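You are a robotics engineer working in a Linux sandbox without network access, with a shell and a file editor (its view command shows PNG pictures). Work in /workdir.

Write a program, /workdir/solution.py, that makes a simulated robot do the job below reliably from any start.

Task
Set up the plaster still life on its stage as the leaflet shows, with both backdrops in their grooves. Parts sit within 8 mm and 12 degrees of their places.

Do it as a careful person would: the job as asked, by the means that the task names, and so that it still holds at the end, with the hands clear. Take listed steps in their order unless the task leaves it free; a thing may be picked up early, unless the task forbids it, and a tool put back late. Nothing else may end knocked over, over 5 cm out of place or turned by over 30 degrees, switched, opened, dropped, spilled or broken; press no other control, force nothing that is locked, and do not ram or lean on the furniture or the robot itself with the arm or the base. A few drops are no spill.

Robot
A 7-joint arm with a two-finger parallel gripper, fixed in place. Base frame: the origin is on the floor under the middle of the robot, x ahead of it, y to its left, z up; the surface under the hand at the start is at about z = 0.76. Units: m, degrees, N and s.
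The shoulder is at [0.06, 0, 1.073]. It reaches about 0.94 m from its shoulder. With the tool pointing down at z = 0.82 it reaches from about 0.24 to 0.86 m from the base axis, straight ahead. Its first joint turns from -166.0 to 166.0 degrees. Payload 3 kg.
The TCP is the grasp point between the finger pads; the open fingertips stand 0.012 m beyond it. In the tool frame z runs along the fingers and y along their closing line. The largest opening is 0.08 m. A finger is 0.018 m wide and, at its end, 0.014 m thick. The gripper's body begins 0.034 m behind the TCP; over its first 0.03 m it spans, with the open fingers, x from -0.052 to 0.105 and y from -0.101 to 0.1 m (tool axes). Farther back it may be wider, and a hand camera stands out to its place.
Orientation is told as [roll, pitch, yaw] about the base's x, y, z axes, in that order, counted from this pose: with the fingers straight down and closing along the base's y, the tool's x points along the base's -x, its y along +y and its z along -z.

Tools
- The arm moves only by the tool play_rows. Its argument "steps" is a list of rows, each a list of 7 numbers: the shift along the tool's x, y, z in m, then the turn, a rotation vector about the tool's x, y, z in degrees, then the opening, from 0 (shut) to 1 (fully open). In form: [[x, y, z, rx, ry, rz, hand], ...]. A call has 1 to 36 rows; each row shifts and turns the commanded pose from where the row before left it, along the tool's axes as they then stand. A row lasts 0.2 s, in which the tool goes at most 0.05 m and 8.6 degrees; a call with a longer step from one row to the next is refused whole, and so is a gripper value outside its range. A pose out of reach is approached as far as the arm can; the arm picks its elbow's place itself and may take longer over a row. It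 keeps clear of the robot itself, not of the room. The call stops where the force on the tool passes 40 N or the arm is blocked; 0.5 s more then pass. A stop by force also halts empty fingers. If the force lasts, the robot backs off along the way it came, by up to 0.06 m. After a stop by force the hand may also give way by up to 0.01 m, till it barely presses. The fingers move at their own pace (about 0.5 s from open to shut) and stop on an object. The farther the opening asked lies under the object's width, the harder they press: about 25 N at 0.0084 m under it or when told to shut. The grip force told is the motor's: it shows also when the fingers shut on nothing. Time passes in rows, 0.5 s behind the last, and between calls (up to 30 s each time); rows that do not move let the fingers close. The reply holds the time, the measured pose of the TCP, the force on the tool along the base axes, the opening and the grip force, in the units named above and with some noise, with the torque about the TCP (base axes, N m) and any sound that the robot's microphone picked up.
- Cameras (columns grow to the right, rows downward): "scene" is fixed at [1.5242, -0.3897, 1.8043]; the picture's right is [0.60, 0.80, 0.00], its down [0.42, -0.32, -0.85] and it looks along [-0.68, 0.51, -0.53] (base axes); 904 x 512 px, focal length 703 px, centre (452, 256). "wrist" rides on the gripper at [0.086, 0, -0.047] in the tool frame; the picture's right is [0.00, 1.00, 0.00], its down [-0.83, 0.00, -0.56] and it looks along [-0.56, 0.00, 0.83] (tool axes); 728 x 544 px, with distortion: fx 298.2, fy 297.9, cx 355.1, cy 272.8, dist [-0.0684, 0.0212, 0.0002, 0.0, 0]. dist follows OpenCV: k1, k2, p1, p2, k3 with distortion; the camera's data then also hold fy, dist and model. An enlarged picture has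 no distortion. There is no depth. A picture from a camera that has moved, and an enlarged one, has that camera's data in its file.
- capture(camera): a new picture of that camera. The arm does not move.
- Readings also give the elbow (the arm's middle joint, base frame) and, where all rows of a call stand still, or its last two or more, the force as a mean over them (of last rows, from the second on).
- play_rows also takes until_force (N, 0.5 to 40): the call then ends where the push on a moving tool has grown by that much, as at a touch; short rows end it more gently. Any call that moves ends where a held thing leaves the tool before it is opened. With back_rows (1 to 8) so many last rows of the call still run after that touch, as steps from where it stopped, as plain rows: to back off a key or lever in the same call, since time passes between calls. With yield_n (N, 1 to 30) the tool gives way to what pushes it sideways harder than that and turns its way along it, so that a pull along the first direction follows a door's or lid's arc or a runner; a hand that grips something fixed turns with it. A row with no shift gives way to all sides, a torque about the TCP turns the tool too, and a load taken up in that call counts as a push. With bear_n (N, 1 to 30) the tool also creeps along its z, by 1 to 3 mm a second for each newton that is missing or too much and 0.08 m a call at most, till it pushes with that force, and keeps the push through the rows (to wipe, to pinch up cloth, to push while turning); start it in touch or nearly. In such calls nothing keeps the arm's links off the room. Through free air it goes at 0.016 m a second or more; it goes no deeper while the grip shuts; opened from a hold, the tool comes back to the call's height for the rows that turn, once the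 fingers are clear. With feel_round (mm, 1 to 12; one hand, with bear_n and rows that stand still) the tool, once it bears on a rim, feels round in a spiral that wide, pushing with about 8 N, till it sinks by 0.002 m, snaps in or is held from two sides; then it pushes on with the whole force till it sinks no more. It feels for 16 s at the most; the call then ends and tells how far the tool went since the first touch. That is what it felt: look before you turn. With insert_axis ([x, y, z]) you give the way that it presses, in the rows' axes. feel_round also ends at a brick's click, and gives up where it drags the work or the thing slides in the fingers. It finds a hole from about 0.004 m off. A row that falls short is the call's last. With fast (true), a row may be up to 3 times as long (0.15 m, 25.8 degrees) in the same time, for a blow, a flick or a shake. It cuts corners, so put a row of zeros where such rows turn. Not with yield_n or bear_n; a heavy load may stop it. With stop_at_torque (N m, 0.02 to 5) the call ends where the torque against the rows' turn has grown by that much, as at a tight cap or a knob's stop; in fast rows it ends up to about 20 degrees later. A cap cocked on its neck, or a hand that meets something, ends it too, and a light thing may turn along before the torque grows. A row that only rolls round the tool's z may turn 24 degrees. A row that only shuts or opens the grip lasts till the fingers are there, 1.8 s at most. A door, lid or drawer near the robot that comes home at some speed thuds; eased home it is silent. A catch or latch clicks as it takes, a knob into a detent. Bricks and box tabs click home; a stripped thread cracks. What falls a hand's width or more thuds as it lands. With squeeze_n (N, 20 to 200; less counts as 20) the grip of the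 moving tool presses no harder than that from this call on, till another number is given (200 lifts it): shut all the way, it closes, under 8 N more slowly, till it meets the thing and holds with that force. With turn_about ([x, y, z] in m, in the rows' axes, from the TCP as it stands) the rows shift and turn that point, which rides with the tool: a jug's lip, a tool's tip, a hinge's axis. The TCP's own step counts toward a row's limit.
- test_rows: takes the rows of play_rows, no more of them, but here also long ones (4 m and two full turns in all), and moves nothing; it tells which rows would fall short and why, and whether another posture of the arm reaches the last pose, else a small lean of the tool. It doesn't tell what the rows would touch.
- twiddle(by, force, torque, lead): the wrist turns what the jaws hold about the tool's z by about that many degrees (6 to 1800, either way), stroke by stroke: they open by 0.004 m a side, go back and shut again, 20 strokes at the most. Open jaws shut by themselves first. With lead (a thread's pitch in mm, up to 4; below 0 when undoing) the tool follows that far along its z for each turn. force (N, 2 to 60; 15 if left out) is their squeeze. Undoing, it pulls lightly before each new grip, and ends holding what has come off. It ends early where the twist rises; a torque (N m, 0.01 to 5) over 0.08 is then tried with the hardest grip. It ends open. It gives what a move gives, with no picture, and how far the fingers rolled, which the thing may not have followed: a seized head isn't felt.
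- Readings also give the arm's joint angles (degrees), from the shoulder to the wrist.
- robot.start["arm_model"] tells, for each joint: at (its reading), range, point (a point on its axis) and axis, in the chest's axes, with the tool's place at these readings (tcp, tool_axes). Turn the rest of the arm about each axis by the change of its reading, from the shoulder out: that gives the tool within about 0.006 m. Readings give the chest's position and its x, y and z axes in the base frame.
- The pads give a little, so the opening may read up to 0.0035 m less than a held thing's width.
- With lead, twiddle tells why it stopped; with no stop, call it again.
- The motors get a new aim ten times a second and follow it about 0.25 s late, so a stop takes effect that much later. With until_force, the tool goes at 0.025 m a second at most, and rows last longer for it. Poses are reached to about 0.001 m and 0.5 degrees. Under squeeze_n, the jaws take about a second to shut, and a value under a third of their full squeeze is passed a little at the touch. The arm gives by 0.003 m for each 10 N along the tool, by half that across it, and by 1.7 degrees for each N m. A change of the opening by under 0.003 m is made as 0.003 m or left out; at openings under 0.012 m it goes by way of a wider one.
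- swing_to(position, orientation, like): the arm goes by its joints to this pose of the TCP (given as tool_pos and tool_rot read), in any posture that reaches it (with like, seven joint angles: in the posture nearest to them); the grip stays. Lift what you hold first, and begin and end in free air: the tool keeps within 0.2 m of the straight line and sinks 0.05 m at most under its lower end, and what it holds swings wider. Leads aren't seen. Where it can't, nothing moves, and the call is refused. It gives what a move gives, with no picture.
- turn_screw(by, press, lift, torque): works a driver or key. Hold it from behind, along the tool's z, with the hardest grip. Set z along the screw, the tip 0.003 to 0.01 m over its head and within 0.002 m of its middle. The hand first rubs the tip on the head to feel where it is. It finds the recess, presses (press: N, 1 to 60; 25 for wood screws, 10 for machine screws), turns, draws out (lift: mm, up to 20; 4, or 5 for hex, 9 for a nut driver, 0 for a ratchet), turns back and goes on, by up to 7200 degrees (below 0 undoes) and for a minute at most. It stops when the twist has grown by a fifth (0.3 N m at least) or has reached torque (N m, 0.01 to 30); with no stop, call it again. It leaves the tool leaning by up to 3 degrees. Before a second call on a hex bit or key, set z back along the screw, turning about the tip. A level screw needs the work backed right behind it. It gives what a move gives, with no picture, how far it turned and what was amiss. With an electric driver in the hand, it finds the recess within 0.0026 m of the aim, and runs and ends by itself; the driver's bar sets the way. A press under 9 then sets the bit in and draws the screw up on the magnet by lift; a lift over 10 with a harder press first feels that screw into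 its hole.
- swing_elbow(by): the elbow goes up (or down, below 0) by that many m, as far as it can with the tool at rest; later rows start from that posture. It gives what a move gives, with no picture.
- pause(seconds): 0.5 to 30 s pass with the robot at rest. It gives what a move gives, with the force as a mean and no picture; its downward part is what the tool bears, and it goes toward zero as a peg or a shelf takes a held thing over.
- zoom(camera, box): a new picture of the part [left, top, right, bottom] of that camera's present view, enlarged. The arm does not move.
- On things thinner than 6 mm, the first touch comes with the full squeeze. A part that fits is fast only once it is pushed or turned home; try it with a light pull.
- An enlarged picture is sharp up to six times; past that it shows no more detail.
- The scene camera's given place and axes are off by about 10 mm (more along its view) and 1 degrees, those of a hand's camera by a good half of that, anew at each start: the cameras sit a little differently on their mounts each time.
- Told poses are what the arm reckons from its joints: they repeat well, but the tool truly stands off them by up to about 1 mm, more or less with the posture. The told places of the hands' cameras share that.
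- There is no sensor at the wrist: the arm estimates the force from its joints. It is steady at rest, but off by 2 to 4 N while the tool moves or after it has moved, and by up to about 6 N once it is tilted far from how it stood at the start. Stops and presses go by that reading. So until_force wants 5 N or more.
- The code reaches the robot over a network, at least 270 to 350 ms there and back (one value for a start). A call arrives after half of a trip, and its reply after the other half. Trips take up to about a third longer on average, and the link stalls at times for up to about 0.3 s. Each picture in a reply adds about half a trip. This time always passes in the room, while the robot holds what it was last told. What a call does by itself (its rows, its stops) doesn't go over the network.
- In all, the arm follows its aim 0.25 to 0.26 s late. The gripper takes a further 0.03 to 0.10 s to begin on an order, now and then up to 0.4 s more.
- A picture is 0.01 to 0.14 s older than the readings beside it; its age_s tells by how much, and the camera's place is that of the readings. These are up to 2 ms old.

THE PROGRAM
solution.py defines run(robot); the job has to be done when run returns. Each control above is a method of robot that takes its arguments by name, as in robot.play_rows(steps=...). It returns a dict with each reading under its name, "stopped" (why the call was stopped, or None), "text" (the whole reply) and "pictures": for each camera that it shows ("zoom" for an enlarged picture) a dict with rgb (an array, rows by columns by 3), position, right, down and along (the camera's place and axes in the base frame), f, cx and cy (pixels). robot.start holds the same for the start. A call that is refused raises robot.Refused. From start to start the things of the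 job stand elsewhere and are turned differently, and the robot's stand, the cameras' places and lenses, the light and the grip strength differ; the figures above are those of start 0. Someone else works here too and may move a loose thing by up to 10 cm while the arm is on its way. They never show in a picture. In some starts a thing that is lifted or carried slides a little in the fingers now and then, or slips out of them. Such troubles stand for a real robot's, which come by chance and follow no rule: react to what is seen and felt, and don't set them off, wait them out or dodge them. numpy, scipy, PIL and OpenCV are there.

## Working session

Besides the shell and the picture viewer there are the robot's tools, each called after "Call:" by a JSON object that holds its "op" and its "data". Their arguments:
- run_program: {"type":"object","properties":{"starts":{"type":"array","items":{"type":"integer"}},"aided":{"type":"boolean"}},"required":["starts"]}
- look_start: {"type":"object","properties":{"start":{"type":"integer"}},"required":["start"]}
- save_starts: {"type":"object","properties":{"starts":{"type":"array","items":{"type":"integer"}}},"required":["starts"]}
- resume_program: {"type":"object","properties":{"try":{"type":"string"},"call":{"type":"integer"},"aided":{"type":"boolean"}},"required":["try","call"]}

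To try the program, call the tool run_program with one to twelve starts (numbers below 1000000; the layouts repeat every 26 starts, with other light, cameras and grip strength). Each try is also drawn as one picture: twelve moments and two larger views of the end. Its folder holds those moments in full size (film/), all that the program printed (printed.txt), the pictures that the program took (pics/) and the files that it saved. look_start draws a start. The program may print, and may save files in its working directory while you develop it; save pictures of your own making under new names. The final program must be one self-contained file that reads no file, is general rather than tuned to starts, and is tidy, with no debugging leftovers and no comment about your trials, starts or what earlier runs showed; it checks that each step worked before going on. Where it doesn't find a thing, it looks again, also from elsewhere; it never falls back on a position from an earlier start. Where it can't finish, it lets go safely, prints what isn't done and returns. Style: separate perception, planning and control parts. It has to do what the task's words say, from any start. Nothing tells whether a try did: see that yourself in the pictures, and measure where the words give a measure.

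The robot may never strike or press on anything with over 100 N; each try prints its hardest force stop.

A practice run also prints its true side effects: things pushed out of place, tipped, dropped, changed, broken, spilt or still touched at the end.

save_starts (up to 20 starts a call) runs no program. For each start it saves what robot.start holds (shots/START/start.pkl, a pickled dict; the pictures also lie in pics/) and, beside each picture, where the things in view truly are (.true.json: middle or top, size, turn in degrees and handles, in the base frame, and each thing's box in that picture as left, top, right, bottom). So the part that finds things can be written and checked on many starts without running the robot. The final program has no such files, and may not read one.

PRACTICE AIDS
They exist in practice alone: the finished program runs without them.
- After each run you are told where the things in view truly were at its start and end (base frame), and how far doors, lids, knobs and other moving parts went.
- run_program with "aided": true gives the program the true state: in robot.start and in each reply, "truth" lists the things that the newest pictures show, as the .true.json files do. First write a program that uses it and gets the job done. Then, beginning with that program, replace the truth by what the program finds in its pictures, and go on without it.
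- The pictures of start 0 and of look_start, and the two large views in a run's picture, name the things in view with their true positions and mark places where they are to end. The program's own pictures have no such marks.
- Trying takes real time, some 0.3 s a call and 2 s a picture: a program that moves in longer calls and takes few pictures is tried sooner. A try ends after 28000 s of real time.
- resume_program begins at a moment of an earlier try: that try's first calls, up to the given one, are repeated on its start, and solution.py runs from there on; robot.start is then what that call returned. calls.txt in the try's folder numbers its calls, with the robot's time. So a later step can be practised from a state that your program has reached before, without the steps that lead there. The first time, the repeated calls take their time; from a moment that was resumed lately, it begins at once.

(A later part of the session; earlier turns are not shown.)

```bash
cd /workdir; cat src/45_room.py src/50_grasps.py src/57_routes.py
```

```text
# ======================================================================================
# Planning: room to move
# ======================================================================================

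FAR = 0.04


class Shape:
    """A body for clearance checks: boxes that fill it, and points along its edges."""

    def __init__(self, blocks=Blocks(), points=()):
        self.blocks, self.points = blocks, np.reshape(points, (-1, 3))

    def __add__(self, other):
        return Shape(self.blocks + other.blocks, np.vstack([self.points, other.points]))

    def moved(self, T):
        return Shape(self.blocks.moved(T), apply(T, self.points))

    def near(self, centre, radius):
        """What there is of this body within a sphere."""
        local = np.abs(apply(inverse(self.blocks.poses), centre)) - self.blocks.halves
        return Shape(self.blocks[np.linalg.norm(np.maximum(local, 0), axis=1) < radius],
                     self.points[np.linalg.norm(self.points - centre, axis=1) < radius])

    def clearance(self, T, world):
        """The gap to the world with this body at each of the poses; FAR at the most."""
        low, high = self.points.min(0) - FAR, self.points.max(0) + FAR
        gaps = [np.zeros(0)]
        for first in range(0, len(T), 50):
            poses = T[first:first + 50]
            points = apply(poses, self.points)
            centre = points.mean((0, 1))
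            near = world.near(centre, np.sqrt(((points - centre) ** 2 @ np.ones(3)).max()) + FAR)
            local = apply(inverse(poses), near.points)
            inside = (local > low) & (local < high)
            inside = inside[..., 0] & inside[..., 1] & inside[..., 2]
            gap = np.full(inside.shape, FAR)
            gap[inside] = self.blocks.distance(local[inside])
            gaps.append(np.minimum(gap.min(1, initial=FAR), near.blocks.distance(points).min(1)))
        return np.concatenate(gaps)


def edge_points(vertices):
    points = np.vstack([vertices, Outline(None, 0.008).add_solid(vertices).rows[:, :3]])
    return points[np.unique(np.round(points / 0.005), axis=0, return_index=True)[1]]


def boxy_shape(blocks):
    return Shape(blocks, np.vstack([edge_points(corners) for corners in blocks.corners().reshape(-1, 8, 3)]))


@lru_cache(64)
def hand_shape(opening):
    blocks = hand_blocks(opening)
    return Shape(blocks, blocks.corners())


PART_CORES = {"cube": span((-24, 24), (-24, 24), (-24, 24)), "tube": span((-16, 16), (-16, 16), (-34, 34)),
              "cone": span((-9, 9), (-9, 9), (-40, 0)), "ball": span((-14, 14), (-14, 14), (-14, 14)),
              "prism": span((-15, 15), (-18, 18), (-26, 26))}
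SHAPES = {"stage": boxy_shape(STAGE), "board": boxy_shape(BOARD), "leaflet": boxy_shape(LEAFLET),
          **{name: boxy_shape(Blocks(np.eye(4), backdrop.half)) for name, backdrop in BACKDROPS.items()},
          **{name: Shape(PART_CORES[name], edge_points(VERTICES[name])) for name in PARTS}}
SCREENS = {**{name: SHAPES[name].blocks for name in ("leaflet", "cube", *BACKDROPS)},
           "tube": span((-20, 20), (-20, 20), (-34, 34)), "ball": span((-19, 19), (-19, 19), (-19, 19)),
           "cone": span((-17, 17), (-17, 17), (-40, -10)) + span((-9, 9), (-9, 9), (-10, 28)),
           "prism": span((-21, 21), (-21, 21), (-26, 26))}
TABLE_TOP = Shape(span((-3000, 3000), (-3000, 3000), (0, TABLE * 1000)))
UNSEEN = TABLE_TOP.moved(pose(None, 0.27 * UP))
ARM_RADIUS = 0.062


def arm_clearance(kinematics, q, world):
    """The gap between the world and the wrist and forearm, for joint angles (n, 7)."""
    T, joints, _ = kinematics.forward(q)
    elbow, wrist = joints[:, 3], joints[:, 5]
    centres = [apply(T, [0, 0, -0.2]), apply(T, [0, 0, -0.24])]
    centres = np.stack(centres + [wrist + share * (elbow - wrist) for share in (0, 0.15, 0.3, 0.5)], 1)
    return world.blocks.distance(centres).min(1) - ARM_RADIUS


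Held = namedtuple("Held", "name pose grasp")
TABLE_STEPS = np.arange(-1.1, 1.1, 0.02)
TABLE_CELLS = grid(TABLE_STEPS, TABLE_STEPS, [TABLE])


class Scene:
    """Where the things were last seen, which of those places are in doubt, and where the table has shown bare."""

    def __init__(self):
        self.poses, self.doubted, self.held = {}, set(), None
        self.bare = np.zeros(len(TABLE_CELLS), bool)

    def knows(self, name):
        return name in self.poses and name not in self.doubted

    def put(self, name, T):
        self.poses[name] = T
        self.doubted.discard(name)

    def goal(self, name):
        return self.poses["stage"] @ PLACES[name]

    def slots(self, name):
        """A backdrop's pose in its groove in the stage, and in the cast board."""
        return self.goal(name), self.poses["board"] @ BACKDROPS[name].on_board

    def world(self, without=()):
        """All that is in the way. Till the leaflet is found, something as tall may stand anywhere."""
        ground = TABLE_TOP if "leaflet" in self.poses else UNSEEN
        return sum((SHAPES[name].moved(T) for name, T in self.poses.items() if name not in without), ground)

    def solids(self, without=()):
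        """The boxes of the table and of the things that are known to be where they were."""
        return self.world((*without, *self.doubted)).blocks

    def screens(self, without=()):
        """The boxes that may hide other things."""
        return sum((SCREENS[name].moved(self.poses[name]) for name in SCREENS
                    if self.knows(name) and name not in without), Blocks())

    def is_over(self, base, T):
        return np.all(np.abs(apply(inverse(self.poses[base]), T[:3, 3])[:2]) < BASES[base].halves[0, :2])

    def riders(self, base):
        """The things that stand on the stage, or on the cast board."""
        return [name for name in PLACES if name in self.poses and self.is_over(base, self.poses[name])]

    def move_base(self, base, T):
        shift = T @ inverse(self.poses[base])
        self.poses.update({name: shift @ self.poses[name] for name in self.riders(base)})
        self.put(base, T)

    def table_margin(self, points):
        """How far inside the table's edges the points lie."""
        patches = ndimage.binary_opening(self.bare.reshape(len(TABLE_STEPS), -1), np.ones((3, 3)))
        edges = ConvexHull(TABLE_CELLS[patches.ravel(), :2]).equations
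        return -(points[..., :2] @ edges[:, :2].T + edges[:, 2]).max(-1)

    def clutter(self):
        """Whatever else may stand on the table: posts where it has never shown bare."""
        cells = TABLE_CELLS[~self.bare]
        cells = cells[self.table_margin(cells) > 0.02]
        cells = cells[self.world().blocks[1:].distance(cells + 0.015 * UP) > 0.035]
        return Shape(points=[cells + height * UP for height in (0.01, 0.035, 0.06, 0.085)])


# ======================================================================================
# Planning: grasps
# ======================================================================================

DOWN = np.diag([-1.0, 1.0, -1.0])

# A grasp is the tool's pose in the thing's frame. Its pads touch where the thing is `width` thick;
# `span` is the most room that the thing takes up between the fingers.
Grasp = namedtuple("Grasp", "tool width span cost")


def pinch(point, tilt, back=0.0, spin=0.0):
    """The tool closing along y on a point, from above but tilted about y, and drawn back a little."""
    return pose(turn(UP, spin) @ turn(EY, tilt) @ DOWN, point) @ pose(None, (0, 0, -back))


def cone_width(height):
    return 0.022 - 0.55 * height


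def make_grasps():
    tilts = range(-70, 71, 10)
    grasps = {
        "cube": [Grasp(pinch((0, 0, 0), tilt, back), 0.048, 0.048, 40 * back)
                 for tilt in range(-40, 41, 10) for back in (0.002, 0.008, 0.014)],
        "tube": [Grasp(pinch((0, 0, z), tilt), 0.042, 0.042, cost)
                 for tilt in tilts for z, cost in ((0.008, 0.0), (0.018, 0.3), (0.027, 1.2))],
        "prism": [Grasp(pinch((0, 0, z), tilt, spin=spin), width, width, cost + extra)
                  for tilt in tilts for z, cost in ((0.003, 0.0), (0.011, 0.3), (0.019, 1.2))
                  for spin, width, extra in ((0, 0.0416, 0.0), (90, 0.048, 1.5))],
        "cone": [Grasp(pinch((0, 0, z), tilt, back), cone_width(z - 0.011), cone_width(z - 0.016), cost + 60 * back)
                 for tilt in range(-100, 101, 10) for z, cost in ((-0.016, 0.3), (-0.004, 0.0), (0.012, 0.6))
                 for back in ((0.0, 0.007) if abs(tilt) > 40 else (0.0,))],
        "ball": [Grasp(pinch((0, 0, 0), 0, back), 0.044, 0.044, cost) for back, cost in ((0.002, 0.0), (0.006, 1.5))],
    }
    for name, backdrop in BACKDROPS.items():
        half_x, half_y, half_z = backdrop.half
        grasps[name] = [Grasp(pinch((x, 0, half_z - depth), tilt), 2 * half_y, 0.014, 35 * abs(x) + cost)
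                        for x in np.linspace(-1, 1, 9) * (half_x - 0.016) for tilt in range(-50, 51, 10)
                        for depth, cost in ((0.027, 0.0), (0.018, 0.5), (0.011, 1.5))]
    return {name: sorted(each, key=lambda g: g.cost + 4 * g.tool[2, 2]) for name, each in grasps.items()}


def make_symmetries():
    """The turns that leave each thing looking the same."""
    def spins(step):
        return turn(UP, np.arange(0, 360, step))

    def with_flips(rotations):
        return np.concatenate([rotations, rotations @ turn(EX, 180)])

    leans = [turn(EX, a) @ turn(EY, b) for a in (-20, 0, 20) for b in range(-45, 46, 15)]
    rotations = {"cube": Rotation.create_group("O").as_matrix(), "tube": with_flips(spins(10)), "cone": spins(10),
                 "ball": np.concatenate([spins(10) @ lean for lean in leans]), "prism": with_flips(spins(60)),
                 **{name: spins(180) for name in BACKDROPS}}
    return {name: pose(R) for name, R in rotations.items()}


GRASPS = make_grasps()
SYMMETRIES = make_symmetries()

# Let go leaning by no more than this (degrees), a part settles on its foot.
SAFE_LEAN = {"tube": 18.0, "cone": 33.0, "prism": 20.0}
LYING = {"tube": turn(EY, 90), "cone": turn(EY, 105.4), "prism": turn(EY, 90) @ turn(UP, 30)}


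# ======================================================================================
# Planning: viewpoints and routes
# ======================================================================================

CRUISE_FLOOR = TABLE + 0.1
VIEWING_FLOOR = TABLE + 0.15
CRUISE_GAP = 0.018
SAG = 0.025

Sights = namedtuple("Sights", "directions costs")
Load = namedtuple("Load", "body held")


class Navigator:
    """Finds places to look from, and free ways for the hand with what it holds."""

    def __init__(self, kinematics, scene):
        self.kinematics, self.scene = kinematics, scene

    def load(self, opening):
        hand, held = hand_shape(opening), self.scene.held
        thing = SHAPES[held.name].moved(held.pose) if held else None
        return Load(hand + thing if held else hand, thing)

    def sights_about(self, target, out, side):
        """A line of sight that leans outward and sideways from straight down; or, if need be, more outward."""
        outward, more = self.kinematics.outward(target), np.array([0.0, 0.3, 0.7])
        wanted = unit(out * outward + side * np.cross(UP, outward) - UP)
        return Sights(unit(wanted + more[:, None] * outward), 600 * more)

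    def open_sights(self, points, distance, screens, earlier, normal=None):
        """Lines of sight that show the points, best unlike the earlier ones and not along a face with this normal."""
        target = points.mean(0)
        directions = unit(np.vstack([ring(0.25, -1, 6), ring(0.5, -1, 12), ring(0.85, -1, 12)]))
        costs = np.array([1500 * screens.crossed(target - distance * d, points).mean() for d in directions])
        costs += 100 * ramp(directions[:, 2], -0.85, -0.75) + 100 * ramp(directions @ self.kinematics.outward(target), 0.1, -0.5)
        for age, direction in enumerate(earlier[::-1]):
            costs += 900 / (1 + age) * ramp(angle_between(directions, direction), 48, 10) ** 2
        if normal is not None:
            costs += 900 * ramp(np.abs(directions @ normal), 0.55, 0.1)
        return Sights(directions, costs)

    def viewpoint(self, camera, target, sights, distance, q_now, load, roll=None):
        """A stance whose camera looks at the target along one of the sights, or None."""
        k, farther, pitch, spin = grid(np.argsort(sights.costs)[:14], [0, 0.06, 0.14], [0, -14], np.arange(0, 360, 15)).T
        sight = sights.directions[k.astype(int)]
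        axes = turn(sight, spin) @ axes_from_z(sight, [0.6, 0.8, 0]) @ turn(EX, pitch)
        T = pose(axes, target - (distance + farther)[:, None] * sight) @ inverse(camera.mount)
        cost = sights.costs[k.astype(int)] + 1500 * farther - pitch
        fine = (tilt_of(T) < STEEPEST_TILT) & (apply(T, load.body.blocks.corners())[..., 2].min(1) > VIEWING_FLOOR)
        if not fine.any():
            return None
        T, cost = T[fine], cost[fine]
        q, spare = self.kinematics.solve(T)
        cost += np.abs(q - q_now) @ [1, 1, 1, 1, 1, 1, 0.5] + (0 if roll is None else 3 * np.abs(q[:, 6] - roll))
        order, world = np.argsort(cost), self.scene.world()
        order = order[spare[order] > 12]
        for k in np.array_split(order, len(order) // 60 + 1):
            k = k[(load.body.clearance(T[k], world) > 0.025) & (arm_clearance(self.kinematics, q[k], world) > 0.02)]
            if len(k):
                return Stance(cost[k[0]], T[k[0]], q[k[0]], None)
        return None

    def route(self, start, q_start, goal, q_goal, load):
        """The legs (up, across, down) of a free way between two poses, or None.

        It leaves room for a held thing to sag in the fingers."""
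        world = self.scene.world()

        def gaps(path):
            gap = load.body.clearance(path, world)
            return np.minimum(gap, load.held.clearance(shifted(path, -SAG * UP), world)) if load.held else gap

        share = np.linspace(0, 1, 40)[:, None]
        joints = q_start + share * (q_goal - q_start)
        rotations = self.kinematics.forward(joints)[0][:, :3, :3]
        choices = grid(np.arange(0, 0.26, 0.02), [0, 0.04, 0.1, -0.04], [0, 0.3, 0.7], [0, 1, 2])
        choices = choices[np.argsort(np.abs(choices) @ [1, 0.7, 0.08, 0.01])]
        if pose_gap(start, goal)[1] < 20 and np.linalg.norm(goal[:2, 3] - start[:2, 3]) < 0.03:
            rotations = Slerp([0, 1], Rotation.from_matrix([start[:3, :3], goal[:3, :3]]))(share[:, 0]).as_matrix()
            choices = np.vstack([[-1, 0, 0, 0], choices])
        direct = pose(rotations, (1 - share) * start[:3, 3] + share * goal[:3, 3])
        direct[0], direct[-1] = start, goal
        outward = self.kinematics.outward(direct[:, :3, 3])
        lowest = apply(direct, load.body.points)[..., 2].min(1, keepdims=True)
        profiles = (1.0, ramp(share, 1.0, 0.6), ramp(share, 0.0, 0.4))
        end_gaps = gaps(direct[[0, -1]]) - 0.003
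        end_spare = min(0.0, self.kinematics.solve(direct[[0, -1]], joints[[0, -1]])[1].min() - 3)
        for extra, bow, pull, profile in choices:
            lift = np.maximum(CRUISE_FLOOR + extra - lowest, 0) * profiles[int(profile)]
            across = shifted(direct, lift * UP - outward * (bow * np.sin(np.pi * share) + pull * lift))
            legs = [between(start, across[0], 0.01, 5), across, between(across[-1], goal, 0.01, 5)]
            path = np.concatenate(legs)
            from_ends = np.linalg.norm((path[:, None, :3, 3] - direct[[0, -1], :3, 3]) * [1, 1, 0], axis=2)
            least = np.minimum((end_gaps + 0.25 * from_ends).min(1), CRUISE_GAP)
            if any(np.any(gaps(path[::stride]) < least[::stride]) for stride in (9, 1)):
                continue
            guess = np.concatenate([[q_start] * len(legs[0]), joints, [q_goal] * len(legs[2])])
            q, spare = self.kinematics.solve(path, guess)
            if spare.min() >= end_spare and arm_clearance(self.kinematics, q, world).min() > 0:
                return legs
        return None
```

```bash
cd /workdir; cat src/55_planner.py src/60_arm.py
```

```text
# ======================================================================================
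# Planning: stances, transfers and pushes
# ======================================================================================

FINGER_ROOM = 0.007
RELEASE_ROOM = 0.004
LEAST_GAP = 0.0025
LEAST_SPARE = 6.0
STEEPEST_TILT = 68.0
HOVER = 0.06
EASY_COST, FAIR_COST, ANY_COST = 5.0, 9.0, 1000.0
CUBE_RUN_UPS = np.array([0.066, 0.08, 0.094])

Places = namedtuple("Places", "poses costs")
Stance = namedtuple("Stance", "cost tool joints place")
Transfer = namedtuple("Transfer", "cost grasp pick target")
Push = namedtuple("Push", "cost tool joints opening end")


def only(T):
    return Places(T[None], np.zeros(1))


def way_out(T):
    """Upward, but between the open fingers."""
    y = T[..., :3, 1]
    return unit(UP - y[..., 2:] * y)


def tilt_of(T):
    return angle_between(T[..., :3, 2], -UP)


def travel(q, q_now):
    """The cost of the joints' way from where they are, if that is given."""
    return 0.0 if q_now is None else np.abs(q - q_now).sum(1) / 150


def misplacement(name, T, goal):
    """How far (m) and how much turned (degrees) a thing is from a goal, or from one that looks the same."""
    goals = goal @ SYMMETRIES[name]
    distance, angle = pose_gap(T, goals)
    if name in ("tube", "cone"):
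        angle = angle_between(T[:3, 2], goals[:, :3, 2])
    return distance[0], 0.0 if name == "ball" else angle.min()


def fingertips_at(rotations, opening, point, inward, floor):
    """Tool poses whose fingertips, no lower than the floor, touch an upright face at a point."""
    tips = apply(pose(rotations), hand_blocks(opening)[[0, FINGER_BLOCKS // 2]].corners())
    depth = tips @ inward
    leading = (depth > depth.max(1, keepdims=True) - 0.001)[..., None]
    position = point - (tips * leading).sum(1) / leading.sum(1)
    position[:, 2] = floor - tips[..., 2].min(1)
    return pose(rotations, position)


class Planner:
    """Chooses what the arm can reach without touching anything that it shouldn't."""

    def __init__(self, kinematics, scene):
        self.kinematics, self.scene = kinematics, scene

    def supposing(self, without=()):
        """A planner for a copy of the scene, which may be changed to try things out."""
        scene = deepcopy(self.scene)
        scene.poses = {name: T for name, T in scene.poses.items() if name not in without}
        return Planner(self.kinematics, scene)

    def surroundings(self, *without):
        return self.scene.world(without), self.scene.clutter()

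    # ---------------------------------------------------------------- stances

    def rate(self, T, opening, surroundings, name, at):
        """The cost (infinite if impossible) of lowering the hand to each pose, at a thing; and the joint angles."""
        world, clutter = surroundings
        cost, q = np.full(len(T), np.inf), np.zeros((len(T), 7))
        hand = hand_shape(opening)
        k = np.flatnonzero(tilt_of(T) < STEEPEST_TILT)
        k = k[hand.clearance(T[k], world) > LEAST_GAP]
        to_thing = inverse(np.broadcast_to(at, T.shape)[k])
        way = [shifted(T[k], height * way_out(T[k])) for height in np.linspace(0, HOVER, 4)]
        own = np.min([hand.clearance(to_thing @ poses, SHAPES[name]) for poses in way], 0)
        gap = np.min([hand.clearance(poses, world) for poses in way], 0)
        k, own, gap = (values[(own > 0.0015) & (gap > LEAST_GAP)] for values in (k, own, gap))
        if not len(k):
            return cost, q
        q[k], spare = self.kinematics.solve(T[k])
        spare = np.minimum(spare, self.kinematics.solve(shifted(T[k], HOVER * UP), q[k])[1])
        gap = np.minimum(gap, arm_clearance(self.kinematics, q[k], world))
        cost[k] = (8 * ramp(gap, 0.014, 0.0) ** 2 + 6 * ramp(spare, 35, 0) ** 2 + (tilt_of(T[k]) / 40) ** 2
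                   + 3 * ramp(own, RELEASE_ROOM, 0.0) + 8 * ramp(hand.clearance(T[k], clutter), 0.012, -0.005))
        cost[k[(gap < LEAST_GAP) | (spare < LEAST_SPARE)]] = np.inf
        return cost, q

    def stance(self, name, places, grasp, room, surroundings, bound=ANY_COST, q_now=None):
        """The best pose of the tool that has this grasp on a thing at one of the places; None if none is under the bound."""
        tools = (places.poses[:, None] @ SYMMETRIES[name] @ grasp.tool).reshape(-1, 4, 4)
        at, extra = (np.repeat(values, len(SYMMETRIES[name]), 0) for values in places)
        least = np.where(tilt_of(tools) < STEEPEST_TILT, extra + (tilt_of(tools) / 40) ** 2, np.inf)
        best, best_rank, order = None, np.inf, np.argsort(least)
        for first in range(0, len(order), 150):
            k = order[first:first + 150]
            k = k[least[k] < min(bound, best_rank)]
            if not len(k):
                break
            cost, q = self.rate(tools[k], grasp.span + 2 * room, surroundings, name, at[k])
            cost += extra[k]
            rank = np.where(cost < bound, cost + travel(q, q_now), np.inf)
            i = np.argmin(rank)
            if rank[i] < best_rank:
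                best, best_rank = Stance(cost[i], tools[k[i]], q[i], at[k[i]]), rank[i]
        return best

    def can_hold(self, name, places, room, bound):
        """Whether there is a grasp on a thing at one of the places that costs less than the bound."""
        around = self.surroundings(name)
        return any(self.stance(name, places, grasp, room, around, bound) for grasp in GRASPS[name])

    # ---------------------------------------------------------------- places

    def room_at(self, name, T):
        """The gap to the other things with this one just above each of the poses."""
        others = self.scene.world((name, *BASES))
        return SHAPES[name].clearance(shifted(T, 0.02 * UP), others)

    def targets(self, name):
        """Where to set a thing down on the stage. The cube stops short: it is pushed from there."""
        goal = self.scene.goal(name)
        if name in RESTS_ON and RESTS_ON[name] in self.scene.poses:
            off = (self.scene.poses[RESTS_ON[name]] - self.scene.goal(RESTS_ON[name]))[:3, 3] * [1, 1, 0]
            goal = shifted(goal, off if name == "ball" else 0.6 * off)
        places = only(goal)
        if name == "cube":
            starts = goal @ pose(None, -CUBE_RUN_UPS[:, None] * EY)
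            places = Places(starts, 30 * (CUBE_RUN_UPS - CUBE_RUN_UPS[0]) + [self.cube_push(T, goal).cost for T in starts])
        taken = np.minimum(self.room_at(name, places.poses), self.room_at(name, goal[None])) < 0.002
        return Places(places.poses, np.where(taken, np.inf, places.costs))

    def free_spots(self, name):
        """A few roomy points on the cast board, or failing that on the table near it, and their costs."""
        board = self.scene.poses["board"]
        local = grid(np.linspace(-0.12, 0.12, 9), np.linspace(-0.055, 0.045, 5), [0])
        on_board = apply(board, local[np.linalg.norm(local - BOARD_POCKET, axis=1) > 0.045])
        cells = TABLE_CELLS[self.scene.bare & (np.linalg.norm(TABLE_CELLS - board[:3, 3], axis=1) < 0.3)]
        cells = cells[(self.scene.table_margin(cells) > 0.06) & (self.scene.solids([name])[1:].distance(cells) > 0.05)]
        spots = np.vstack([on_board, cells])
        room = self.scene.screens([name]).distance(spots + 0.03 * UP)
        costs = (3 * ramp(room, 0.12, 0.04) + 3.0 * (spots[:, 2] < BOARD_TOP - 0.005)
                 + 3 * ramp(STAGE.moved(self.scene.poses["stage"]).distance(spots), 0.14, 0.05))
        chosen = []
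        for k in np.argsort(costs + np.linalg.norm(spots - board[:3, 3], axis=1)):
            if room[k] > 0.045 and len(chosen) < 4 and all(np.linalg.norm(spots[k] - spots[j]) > 0.07 for j in chosen):
                chosen.append(k)
        return spots[chosen], costs[chosen]

    def laid_out(self, name, attitudes, attitude_costs):
        """The places of a part in each of the attitudes at each of the free spots."""
        spots, costs = self.free_spots(name)
        heights = -(VERTICES[name] @ attitudes[:, 2].T).min(0)
        poses = pose(attitudes[None], spots[:, None] + heights[:, None] * UP)
        return Places(poses.reshape(-1, 4, 4), np.add.outer(costs, attitude_costs).ravel())

    def rests(self, name):
        """Where a thing can stand for the time being."""
        board = self.scene.poses["board"]
        if name in BACKDROPS:
            slot = self.scene.slots(name)[1][None]
            return Places(slot, np.where(self.room_at(name, slot) > 0.002, 0.0, np.inf))
        attitudes = board[:3, :3] @ turn(UP, {"cube": [0, 30, 60], "prism": [0, 30]}.get(name, [0]))
        costs = np.zeros(len(attitudes))
        for share in (0.4, 0.7, 1.0) if name in SAFE_LEAN else ():
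            attitudes = np.concatenate([attitudes, leaning(share * SAFE_LEAN[name], 12)])
            costs = np.append(costs, [0.5 + 3 * share ** 2] * 12)
        places = self.laid_out(name, attitudes, costs)
        pocket = pose(None, apply(board, BOARD_POCKET + 0.019 * UP))[None]
        if name == "ball" and self.room_at(name, pocket)[0] > 0.015:
            return Places(np.concatenate([pocket, places.poses]), np.append(0.0, places.costs + 4))
        return places

    def lying_rests(self, name):
        """Where a part can lie, best across the arm's reach, to be stood up from there."""
        headings = np.arange(0, 360, 45)
        outward = self.kinematics.outward(self.scene.poses["board"][:3, 3])
        return self.laid_out(name, turn(UP, headings) @ LYING[name], 3 * np.abs(turn(UP, headings)[:, :, 0] @ outward))

    # ---------------------------------------------------------------- transfers

    def transfer(self, name, targets, q_now=None):
        """The best way to take a thing to one of the targets, or None."""
        source, around = self.scene.poses[name], self.surroundings(name)
        if self.room_at(name, source[None])[0] < -0.005 or not np.isfinite(targets.costs).any():
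            return None
        best, bound = None, ANY_COST
        for grasp in GRASPS[name]:
            left = bound - grasp.cost
            pick = self.stance(name, only(source), grasp, FINGER_ROOM, around, left - targets.costs.min(), q_now)
            place = pick and self.stance(name, targets, grasp, RELEASE_ROOM, around, left - pick.cost)
            if place:
                bound = grasp.cost + pick.cost + place.cost
                best = Transfer(bound, grasp, pick, place.place)
        return best

    def is_lying(self, name):
        return name in LYING and misplacement(name, self.scene.poses[name], np.eye(4))[1] > 40

    def way_aside(self, name, q_now=None):
        """The best transfer of a thing to a rest, upright if it can be; or None."""
        return (self.transfer(name, self.rests(name), q_now)
                or (self.transfer(name, self.lying_rests(name), q_now) if self.is_lying(name) else None))

    def way_to_stage(self, name, q_now=None):
        """The best transfer of a thing to the stage, or to a rest where it can be gripped anew for that; or None."""
        targets = self.targets(name)
        direct = self.transfer(name, targets, q_now)
        if name in BACKDROPS or (direct and (direct.cost < FAIR_COST or not self.is_lying(name))):
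            return direct
        if not direct and not self.can_hold(name, targets, RELEASE_ROOM, ANY_COST):
            return None
        return (self.transfer(name, self.rests(name), q_now) or direct) if direct else self.way_aside(name, q_now)

    def hindrance(self, name, way):
        """A thing that has to be put aside so that the way, a method of the planner, finds a transfer; or None."""
        poses = self.scene.poses
        ends = np.array([poses[name][:3, 3], self.scene.goal(name)[:3, 3]])
        gaps = {other: SHAPES[other].blocks.moved(poses[other]).distance(ends).min()
                for other in PLACES if other != name and other in poses}
        near = [other for other in gaps if gaps[other] < 0.16]
        near.sort(key=lambda other: (self.scene.is_over("stage", poses[other]), other in BACKDROPS, gaps[other]))
        for count, other in enumerate(near, 1):
            if way(self.supposing(without=near[:count]), name):
                return other
        return None

    def stranded_by(self, name, names):
        """One of the named parts that the hand can take now, but hardly once this thing is in its place; or None."""
        then = self.supposing()
        then.scene.poses[name] = self.scene.goal(name)
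        for other in names:
            if other in PARTS and other != name and self.scene.knows(other):
                source = only(self.scene.poses[other])
                if (pose_gap(source.poses[0], then.scene.poses[name])[0] < 0.22
                        and not then.can_hold(other, source, FINGER_ROOM, FAIR_COST)
                        and self.can_hold(other, source, FINGER_ROOM, FAIR_COST)):
                    return other
        return None

    # ---------------------------------------------------------------- pushes

    def push(self, name, T, touches, way, opening, standoff, q_now=None):
        """The best of the touching poses from which to push a thing at T along the way."""
        around = self.surroundings(name)
        starts, ends = shifted(touches, -standoff * unit(way)), shifted(touches, way)
        cost, q = self.rate(starts, opening, around, name, T)
        cost += self.rate(ends, opening, around, name, shifted(T, way + standoff * unit(way)))[0]
        k = np.argmin(cost + travel(q, q_now))
        return Push(cost[k] / 2, starts[k], q[k], opening, ends[k])

    def cube_push(self, T, goal, q_now=None):
        """Pushing the cube to the goal by its front, with the flat back of an open finger."""
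        normal = goal[:3, 1]
        way = (goal[:3, 3] - T[:3, 3]) * [1, 1, 0]
        tilts = goal[:3, :3] @ turn(EY, np.arange(-40, 41, 10))
        rotations = np.concatenate([tilts @ DOWN, tilts @ DOWN @ turn(UP, 180)])
        touches = fingertips_at(rotations, FULL_OPENING, T[:3, 3] - 0.024 * normal, normal, STAGE_TOP + 0.034)
        return self.push("cube", T, touches, way, FULL_OPENING, 0.007, q_now)

    def can_set(self, names, bound):
        """Whether the arm can set these things on the stage, one after the other, each for less than the bound."""
        trial = self.supposing()
        for name in names:
            if not trial.can_hold(name, trial.targets(name), RELEASE_ROOM, bound):
                return False
            trial.scene.poses[name] = trial.scene.goal(name)
        return True

    def stage_wish(self, names, allowance):
        """The shift toward the robot that the stage needs for these things to be set on it; None if it needs none.

        Within the allowance it is shifted for ease, beyond it only as far as it must be."""
        stage = self.scene.poses["stage"]
        inward = -self.kinematics.outward(stage[:3, 3])
        trial = self.supposing(without=["board", *names])
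        trial.scene.bare[:] = True
        for nearer in np.arange(0, 0.15, 0.011):
            trial.scene.move_base("stage", shifted(stage, nearer * inward))
            if trial.can_set(names, EASY_COST if nearer + 0.011 <= allowance else ANY_COST):
                return nearer * inward if nearer else None
        return None

    def stage_push(self, wish):
        """A push on the stage's side, through its middle, that shifts it as near to the wish as can be."""
        stage = self.scene.poses["stage"]
        inward = -self.kinematics.outward(stage[:3, 3])
        world, clutter = self.surroundings("stage", *self.scene.riders("stage"))
        others = Shape(world.blocks[1:], np.vstack([world.points, clutter.points]))
        least_gap = min(0.004, SHAPES["stage"].clearance(stage[None], others)[0] - 0.001)
        leans = turn(np.cross(UP, inward), np.arange(0, 61, 15))
        rotations = np.concatenate([lean @ turn(UP, np.arange(0, 360, 20)) @ DOWN for lean in leans])
        best = Push(np.inf, None, None, 0.0, None)
        for side, slant in grid(np.arange(4) * 90, [-22, -11, 0, 11, 22]):
            normal, direction = (stage[:3, :3] @ turn(UP, side + angle) @ EX for angle in (0, slant))
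            if direction @ inward < 0.3:
                continue
            lengths = np.linspace(1, 0.3, 5) * min(0.05, np.linalg.norm(wish), 0.9 * (wish @ inward) / (direction @ inward))
            ends = shifted(stage, lengths[:, None] * direction)
            fine = ((SHAPES["stage"].clearance(ends, others) > least_gap)
                    & (self.scene.table_margin(ends[:, :3, 3]) > 0.07))
            if fine.any():
                way = lengths[fine][0] * direction
                point = stage[:3, 3] - direction * STAGE.halves[0, int(side) // 90 % 2] / (direction @ normal)
                touches = fingertips_at(rotations, 0.0, point, normal, TABLE + 0.006)
                push = self.push("stage", stage, touches, way, 0.0, 0.014)
                cost = push.cost + 200 * (np.linalg.norm(wish - way) - way @ inward)
                best = push._replace(cost=cost) if cost < best.cost else best
        return best


# ======================================================================================
# Control: the arm
# ======================================================================================

ROWS_PER_CALL = 36
BRISK, STEADY, SLOW, CREEP = 0.036, 0.02, 0.008, 0.0012
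DEGREES_PER_METRE = 220.0
GUARD_FORCE, TOUCH_FORCE = 11.0, 6.0


class Setback(Exception):
    """A step did not go as planned."""


def tool_pose(reply):
    return pose(Rotation.from_euler("xyz", reply["tool_rot"], degrees=True).as_matrix() @ DOWN, reply["tool_pos"])


def paced(start, path, step):
    """Poses along the path, one for each row, that speed up to the step and slow down again."""
    path = np.concatenate([start[None], np.reshape(path, (-1, 4, 4))])
    distance, angle = pose_gap(path[:-1], path[1:])
    along = np.concatenate([[0], np.cumsum(np.maximum(distance, angle / DEGREES_PER_METRE) + 1e-9)])
    n = int(np.ceil(along[-1] / step)) + 2 * (along[-1] > SLOW)
    speeds = np.minimum(np.minimum(np.arange(1, n + 1), np.arange(n, 0, -1)), 2)
    marks = np.minimum(np.cumsum(speeds) / speeds.sum() * along[-1], along[-1])
    return pose(Slerp(along, Rotation.from_matrix(path[:, :3, :3]))(marks).as_matrix(),
                np.stack([np.interp(marks, along, p) for p in path[:, :3, 3].T], 1))


class Arm:
    """Moves the tool through poses in the base frame, and keeps the latest readings."""

    def __init__(self, robot):
        self.robot = robot
        self.hand = 1.0
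        self._note(robot.start)

    def _note(self, reply):
        self.reply = reply
        self.tool, self.joints = tool_pose(reply), np.array(reply["joint angles"], float)
        self.opening, self.force = reply["finger_gap"], np.array(reply["ft_force"], float)

    def play(self, poses, **options):
        """One row for each pose; gives the reason if the arm was stopped on the way."""
        steps = inverse(np.concatenate([self.tool[None], poses[:-1]])) @ poses
        turns = Rotation.from_matrix(steps[:, :3, :3]).as_rotvec(degrees=True)
        rows = np.column_stack([steps[:, :3, 3], turns, np.full(len(steps), self.hand)]).tolist()
        for first in range(0, len(rows), ROWS_PER_CALL):
            try:
                self._note(self.robot.play_rows(steps=rows[first:first + ROWS_PER_CALL], **options))
            except self.robot.Refused as refusal:
                return str(refusal)
            if self.reply["stopped"]:
                return self.reply["stopped"]
        return None

    def follow(self, legs, step, **options):
        """Goes along the legs of a way, with one step or one for each leg; gives the reason if it was stopped."""
        poses = [self.tool[None]]
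        for leg, leg_step in zip(legs, np.resize(step, len(legs))):
            poses.append(paced(poses[-1][-1], leg, leg_step))
        return self.play(np.concatenate(poses[1:]), **options)

    def move(self, legs, step, **options):
        """Goes along a way that should be free."""
        stopped = self.follow(legs, step, **options)
        if stopped:
            raise Setback(f"the arm was stopped: {stopped}")

    def settle(self, T, distance=0.0006, angle=0.15):
        """Goes the last bit to a pose, till the readings agree with it."""
        for _ in range(2):
            if np.all(np.array(pose_gap(self.tool, T)) < [distance, angle]):
                return
            self.play(np.concatenate([paced(self.tool, T, SLOW), [T, T]]))

    def set_opening(self, opening):
        hand = float(np.clip(opening / FULL_OPENING, 0, 1))
        if hand != self.hand:
            self.hand = hand
            self.play(np.array([self.tool] * 3))

    def lower(self, level, beyond):
        """Goes straight down, slowly near the level, till something is touched or it is that far below the level.

        Tells whether something was touched."""
        for _ in range(2):
            here = self.tool[2, 3]
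            legs = [shifted(self.tool, (min(z, here) - here) * UP) for z in (level + 0.008, level - beyond)]
            touched = self.follow(legs, [2 * CREEP, CREEP], until_force=TOUCH_FORCE)
            if not touched or self.tool[2, 3] < level + 0.004:
                break
        return bool(touched)

    def feel_for_hole(self, radius_mm):
        """Bears straight down and feels round till the held thing sinks in."""
        self.play(np.array([self.tool] * 5), bear_n=8, feel_round=radius_mm, insert_axis=(-self.tool[2, :3]).tolist())


class Eyes:
    """Takes pictures with the hand camera."""

    def __init__(self, robot, arm):
        self.robot, self.arm = robot, arm
        self.camera = Camera(robot.start["pictures"]["wrist"], arm.tool)

    def wide(self):
        picture = self.robot.capture(camera="wrist")["pictures"]["wrist"]
        return View(picture, self.camera, self.arm.tool, self.arm.opening)

    def close(self, points, border=0.01):
        """An enlarged picture that takes in the points, as far as they are in view."""
        camera = self.camera
        local = apply(inverse(self.arm.tool @ camera.mount @ camera.error), points)
        depth = np.maximum(local[:, 2:], 0.01)
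        pixels, margin = camera.centre + camera.f * local[:, :2] / depth, camera.f * border / depth
        low = np.clip((pixels - margin).min(0), 0, camera.size)
        high = np.clip((pixels + margin).max(0), 0, camera.size)
        size = camera.size * np.clip(((high - low) / camera.size).max(), 1 / 5, 0.99)
        corner = np.clip((low + high - size) / 2, 0, camera.size - size)
        box = [int(value) for value in (*corner, *(corner + size))]
        picture = self.robot.zoom(camera="wrist", box=box)["pictures"]["zoom"]
        return View(picture, camera, self.arm.tool, self.arm.opening)


class Mover:
    """Takes the hand, and what it holds, along free routes."""

    def __init__(self, arm, navigator):
        self.arm, self.navigator, self.scene = arm, navigator, navigator.scene

    def _try_to_go(self, goal, q_near, stop_above=False):
        q_goal = self.navigator.kinematics.solve(goal, q_near)[0][0]
        legs = self.navigator.route(self.arm.tool, self.arm.joints, goal, q_goal, self.navigator.load(self.arm.opening))
        if legs is not None:
            self.arm.move(legs[:2] if stop_above else legs, [STEADY, STEADY if self.scene.held else BRISK, STEADY])
        return legs is not None

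    def go(self, stance, height, stop_above=False):
        """Goes to a height above a stance, or only to where the way down to it begins."""
        if not self._try_to_go(shifted(stance.tool, height * way_out(stance.tool)), stance.joints, stop_above):
            raise Setback("there is no free route")

    def face(self, camera, target, sights, distance, roll=None):
        """Brings the camera to look at the target; tells whether that could be done."""
        load = self.navigator.load(self.arm.opening)
        stance = self.navigator.viewpoint(camera, target, sights, distance, self.arm.joints, load, roll)
        return stance is not None and self._try_to_go(stance.tool, stance.joints)

    def slide(self, T, step=SLOW):
        """Goes straight to a pose near the things, and gives up if it meets anything."""
        self.arm.move([between(self.arm.tool, T, 0.01, 5)], step, until_force=GUARD_FORCE)

    def rise(self, height):
        self.arm.follow([shifted(self.arm.tool, height * way_out(self.arm.tool))], SLOW)
```

```bash
cd /workdir; cat src/70_lookout.py
```

```text
# ======================================================================================
# Looking about: keeps the scene up to date
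# ======================================================================================

# The support that a fit must have for the thing to count as seen.
SUPPORT = {"stage": 0.33, "board": 0.22, "leaflet": 0.22, **dict.fromkeys(BACKDROPS, 0.33), **dict.fromkeys(PARTS, 0.43)}

# How the camera leans (outward, sideways), how far off it is and how the wrist is turned.
CALIBRATION_VIEWS = ((0.9, 0.0, 0.45, 0), (0.55, 0.45, 0.36, 70), (0.5, -0.45, 0.36, -80),
                     (0.1, 0.0, 0.3, -170), (0.3, 0.4, 0.3, -120))


class Lookout:
    """Moves the camera about, and puts what it finds into the scene."""

    def __init__(self, eyes, mover):
        self.eyes, self.mover, self.camera = eyes, mover, eyes.camera
        self.navigator, self.scene = mover.navigator, mover.scene

    def points_of(self, name):
        points = SHAPES[name].points
        return apply(self.scene.poses[name], points[::len(points) // 40])

    def screens(self, *without):
        screens, held = self.scene.screens(without), self.scene.held
        return screens + SCREENS[held.name].moved(self.mover.arm.tool @ held.pose) if held else screens

    # ---------------------------------------------------------------- taking pictures

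    def views_of(self, points, count, distance, border, earlier, without=(), normal=None):
        """Enlarged pictures of the points, from sides unlike the earlier lines of sight; those are added to."""
        views, target = [], points.mean(0)
        for _ in range(count):
            sights = self.navigator.open_sights(points, distance, self.scene.screens(without), earlier, normal)
            if self.mover.face(self.camera, target, sights, distance):
                views.append(self.eyes.close(points, border))
                earlier.append(unit(target - views[-1].eye))
        if not views:
            raise Setback("there is no place to look from")
        return views

    def views_round(self, centre, radius, count, earlier):
        """Pictures of the table round a point."""
        points = np.append(centre[:2], BOARD_TOP) + np.vstack([ring(radius, 0.02, 12), ring(radius / 2, 0.02, 8)])
        views = self.views_of(points, count, 0.22 + 0.8 * radius, 0.0, earlier)
        self.note_table(views)
        return views

    def overviews(self, azimuths):
        """Wide pictures from high up, toward each of these sides in turn."""
        for azimuth in azimuths:
            target = 0.62 * turn(UP, azimuth) @ EX + TABLE * UP
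            if self.mover.face(self.camera, target, self.navigator.sights_about(target, 0.25, 0), 0.66, roll=0):
                yield self.eyes.wide()

    def note_table(self, views):
        for view in views:
            near = np.linalg.norm(TABLE_CELLS - view.eye, axis=1) < 1.0
            self.scene.bare[near] |= shows_cloth(view, TABLE_CELLS[near])
        self.scene.bare |= self.scene.solids()[1:].distance(TABLE_CELLS) < 0.002

    # ---------------------------------------------------------------- the first look

    def survey(self):
        """Finds the stage, the leaflet, the cast board and the things on it, and calibrates the camera."""
        views = []
        for view in self.overviews((75, 30, 52, 0, -45, 120, -95, 160)):
            views.append(view)
            if len(views) > 1 and self.find_layout(views):
                break
        else:
            raise Setback("the stage, the cast board and the leaflet were not all found")
        self.calibrate()
        poses = self.scene.poses
        poses["leaflet"] = fit_poses(OUTLINES["leaflet"], poses["leaflet"], views, COARSE, ON_LEVEL)[0]
        self.scene.move_base("board", find_base("board", BACKDROPS, views)[0])
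        self.note_table(views)
        self.look_round(poses["board"][:3, 3], 0.3, 4)

    def find_layout(self, views):
        """Whether the views, of a camera not yet calibrated, show the stage, the leaflet and the cast board."""
        gauge_colours(self.camera, views[0])
        stage, _ = find_base("stage", (), views)
        support = max(best_fit(OUTLINES["stage"], stage @ jolts(0.01), [view], COARSE[1:], FREE[[0, 1, 2, 5]])[1]
                      for view in views)
        trace("overview stage", support)
        if support < SUPPORT["stage"]:
            return False
        gauge_colours_on_stage(self.camera, stage, views)
        (leaflet, leaflet_support), (board, board_support) = find_leaflet(views), find_base("board", BACKDROPS, views)
        trace("overview", leaflet_support, board_support)
        if leaflet_support < SUPPORT["leaflet"] or board_support < SUPPORT["board"] / 2:
            return False
        self.scene.poses.update(stage=stage, leaflet=leaflet, board=board)
        self.scene.poses.update({name: self.scene.slots(name)[1] for name in BACKDROPS})
        return True

    def calibrate(self):
        for _ in range(3):
            stage, views = self.scene.poses["stage"], []
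            for out, side, distance, roll in CALIBRATION_VIEWS:
                sights = self.navigator.sights_about(stage[:3, 3], out, side)
                if self.mover.face(self.camera, stage[:3, 3], sights, distance, roll):
                    views.append(self.eyes.close(self.points_of("stage"), 0.02))
            stage, support = calibrate(self.camera, stage, views)
            trace("calibration", support, len(views), self.camera.error[:3, 3] * 1000)
            if support > 0.55:
                self.scene.put("stage", stage)
                gauge_colours_on_stage(self.camera, stage, views)
                self.note_table(views)
                return
            self.camera.error = np.eye(4)
            self.scene.put("stage", find_base("stage", (), list(self.overviews((70, 45, 20))), near=stage)[0])
        raise Setback("the camera could not be calibrated")

    # ---------------------------------------------------------------- following the things

    def fit(self, name, views):
        """The pose and the support of a thing that should be near where it was."""
        T, screens = self.scene.poses[name], self.screens(name)
        if name in BASES:
            return best_fit(OUTLINES[name], T @ jolts(0.005), views, COARSE[3:] + (0.001,), ON_LEVEL, screens)
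        if name in BACKDROPS:
            return follow_backdrop(name, T, self.scene.slots(name), views, screens)
        return follow_part(name, T, views, screens, self.scene.solids([name]), FREE if len(views) > 1 else ON_LEVEL)

    def follow(self, name, views, leniency=1.0):
        """Measures a thing anew; tells whether it is there, and else puts its place in doubt."""
        T, support = self.fit(name, views)
        old = self.scene.poses[name]
        trace("follow", name, len(views), support, (T - old)[:3, 3] * 1000, pose_gap(T, old)[1])
        if support < leniency * SUPPORT[name]:
            self.scene.doubted.add(name)
        elif name in BASES:
            self.scene.move_base(name, T)
        else:
            self.scene.put(name, T)
        return self.scene.knows(name)

    def shows(self, name, views, least):
        return name in self.scene.poses and shown(name, self.scene.poses[name], views, self.screens(name)) > least

    def review(self, views, names):
        """Measures the stage, the cast board and the named things, if the views show them; gives those borne out."""
        for base in BASES:
            if self.shows(base, views, 0.9) and not self.follow(base, views):
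                self.search_base(base)
        return [name for name in names
                if self.shows(name, views, 1.5 if name in BACKDROPS else 1.2) and self.follow(name, views)]

    def glance(self, name):
        """Checks a thing from where the hand is; tells whether nothing speaks against its being where it was."""
        views = [self.eyes.close(self.points_of(name), 0.02)]
        return not self.shows(name, views, 0.3 if name in BASES else 0.6) or self.follow(name, views, 0.7)

    def examine(self, name):
        """Measures a backdrop or a part from close by, and looks for it if it isn't where it was."""
        earlier = []
        for _ in range(4):
            if name not in self.scene.poses:
                self.hunt(name)
            T = self.scene.poses[name]
            distance, normal = (0.36, T[:3, 1]) if name in BACKDROPS else (0.27, None)
            views = self.views_of(self.points_of(name), 2, distance, 0.07, earlier, [name], normal)
            neighbours = [other for other in PARTS if other != name and self.scene.knows(other)]
            if name in self.review(views, [name] + neighbours):
                return
            if name in PARTS:
                self.search_parts(views, T[:3, 3], 0.12, 3)
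            if not self.scene.knows(name):
                self.hunt(name)
        raise Setback(f"the {name} could not be made out")

    # ---------------------------------------------------------------- searching

    def search_base(self, base):
        """Looks for the stage or the cast board round where it was, then all over."""
        old = self.scene.poses[base]
        riders = self.scene.riders(base)
        for attempt in range(3):
            views = self.views_round(old[:3, 3], 0.26, 2 + attempt, []) if attempt < 2 else list(self.overviews((75, 40, 5)))
            standing = [name for name in riders if name in BACKDROPS]
            T, support = find_base(base, standing, views, self.screens(*riders), near=old)
            trace("search", base, support, (T - old)[:2, 3] * 1000)
            if support > SUPPORT[base]:
                self.scene.move_base(base, T)
                self.follow(base, views, 0.0)
                return
        raise Setback(f"the {base} was not found")

    def search_parts(self, views, centre, radius, extra_spots):
        """Finds in the views the parts whose places are not known."""
        held = self.scene.held.name if self.scene.held else None
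        missing = {name for name in PARTS if not self.scene.knows(name) and name != held}
        if not missing:
            return
        spots = plaster_spots(views, centre, radius, self.screens(), self.scene.solids())
        for spot in spots[self.scene.table_margin(spots) > -0.02][:len(missing) + extra_spots]:
            if missing and self.scene.screens(["leaflet"]).distance(spot) > 0.005:
                name, T, support = identify_part(spot, views, self.screens(), self.scene.solids())
                trace("spot", name, support, T[:3, 3])
                if support > SUPPORT[name] + (0 if name in missing else 0.12) and name != held:
                    self.scene.put(name, T)
                    missing.discard(name)

    def search_backdrops(self, views):
        """Looks in both of its grooves for each backdrop whose place is in doubt."""
        for name in set(BACKDROPS) & self.scene.doubted:
            for slot in self.scene.slots(name):
                if shown(name, slot, views, self.screens()) > 1.2:
                    T, support = follow_backdrop(name, slot, [slot], views, self.screens())
                    if support > SUPPORT[name]:
                        self.scene.put(name, T)

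    def look_round(self, centre, radius, count, earlier=None):
        """Checks all that is round a point, and finds what is missing there."""
        views = self.views_round(centre, radius, count, [] if earlier is None else earlier)
        self.review(views, PLACES)
        self.search_backdrops(views)
        self.search_parts(views, centre, 1.2 * radius, 8)

    def hunt(self, name):
        """Looks for a thing round where it was, then round the board, the stage and the leaflet."""
        board, stage, leaflet = (self.scene.poses[thing][:3, 3] for thing in ("board", "stage", "leaflet"))
        areas = [(self.scene.poses[name][:3, 3], 0.17)] if name in self.scene.poses else []
        areas += [(stage, 0.23), (board, 0.26), ((board + stage) / 2, 0.18), (leaflet, 0.24),
                  (1.5 * board - 0.5 * stage, 0.18), (1.7 * stage - 0.7 * board, 0.26)]
        earlier = [[] for _ in areas]
        for k in list(range(len(areas))) * 2:
            self.look_round(*areas[k], 3, earlier[k])
            if self.scene.knows(name):
                return
        raise Setback(f"the {name} was not found")

    def inspect(self):
        """Looks over the whole stage, and closely at whatever that doesn't bear out."""
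        points = np.vstack([self.points_of(name) for name in PARTS])
        views = self.views_of(points, 3, 0.36, 0.09, [], PARTS)
        borne_out = self.review(views, PLACES)
        for name in PLACES:
            if name not in borne_out:
                self.examine(name)
```

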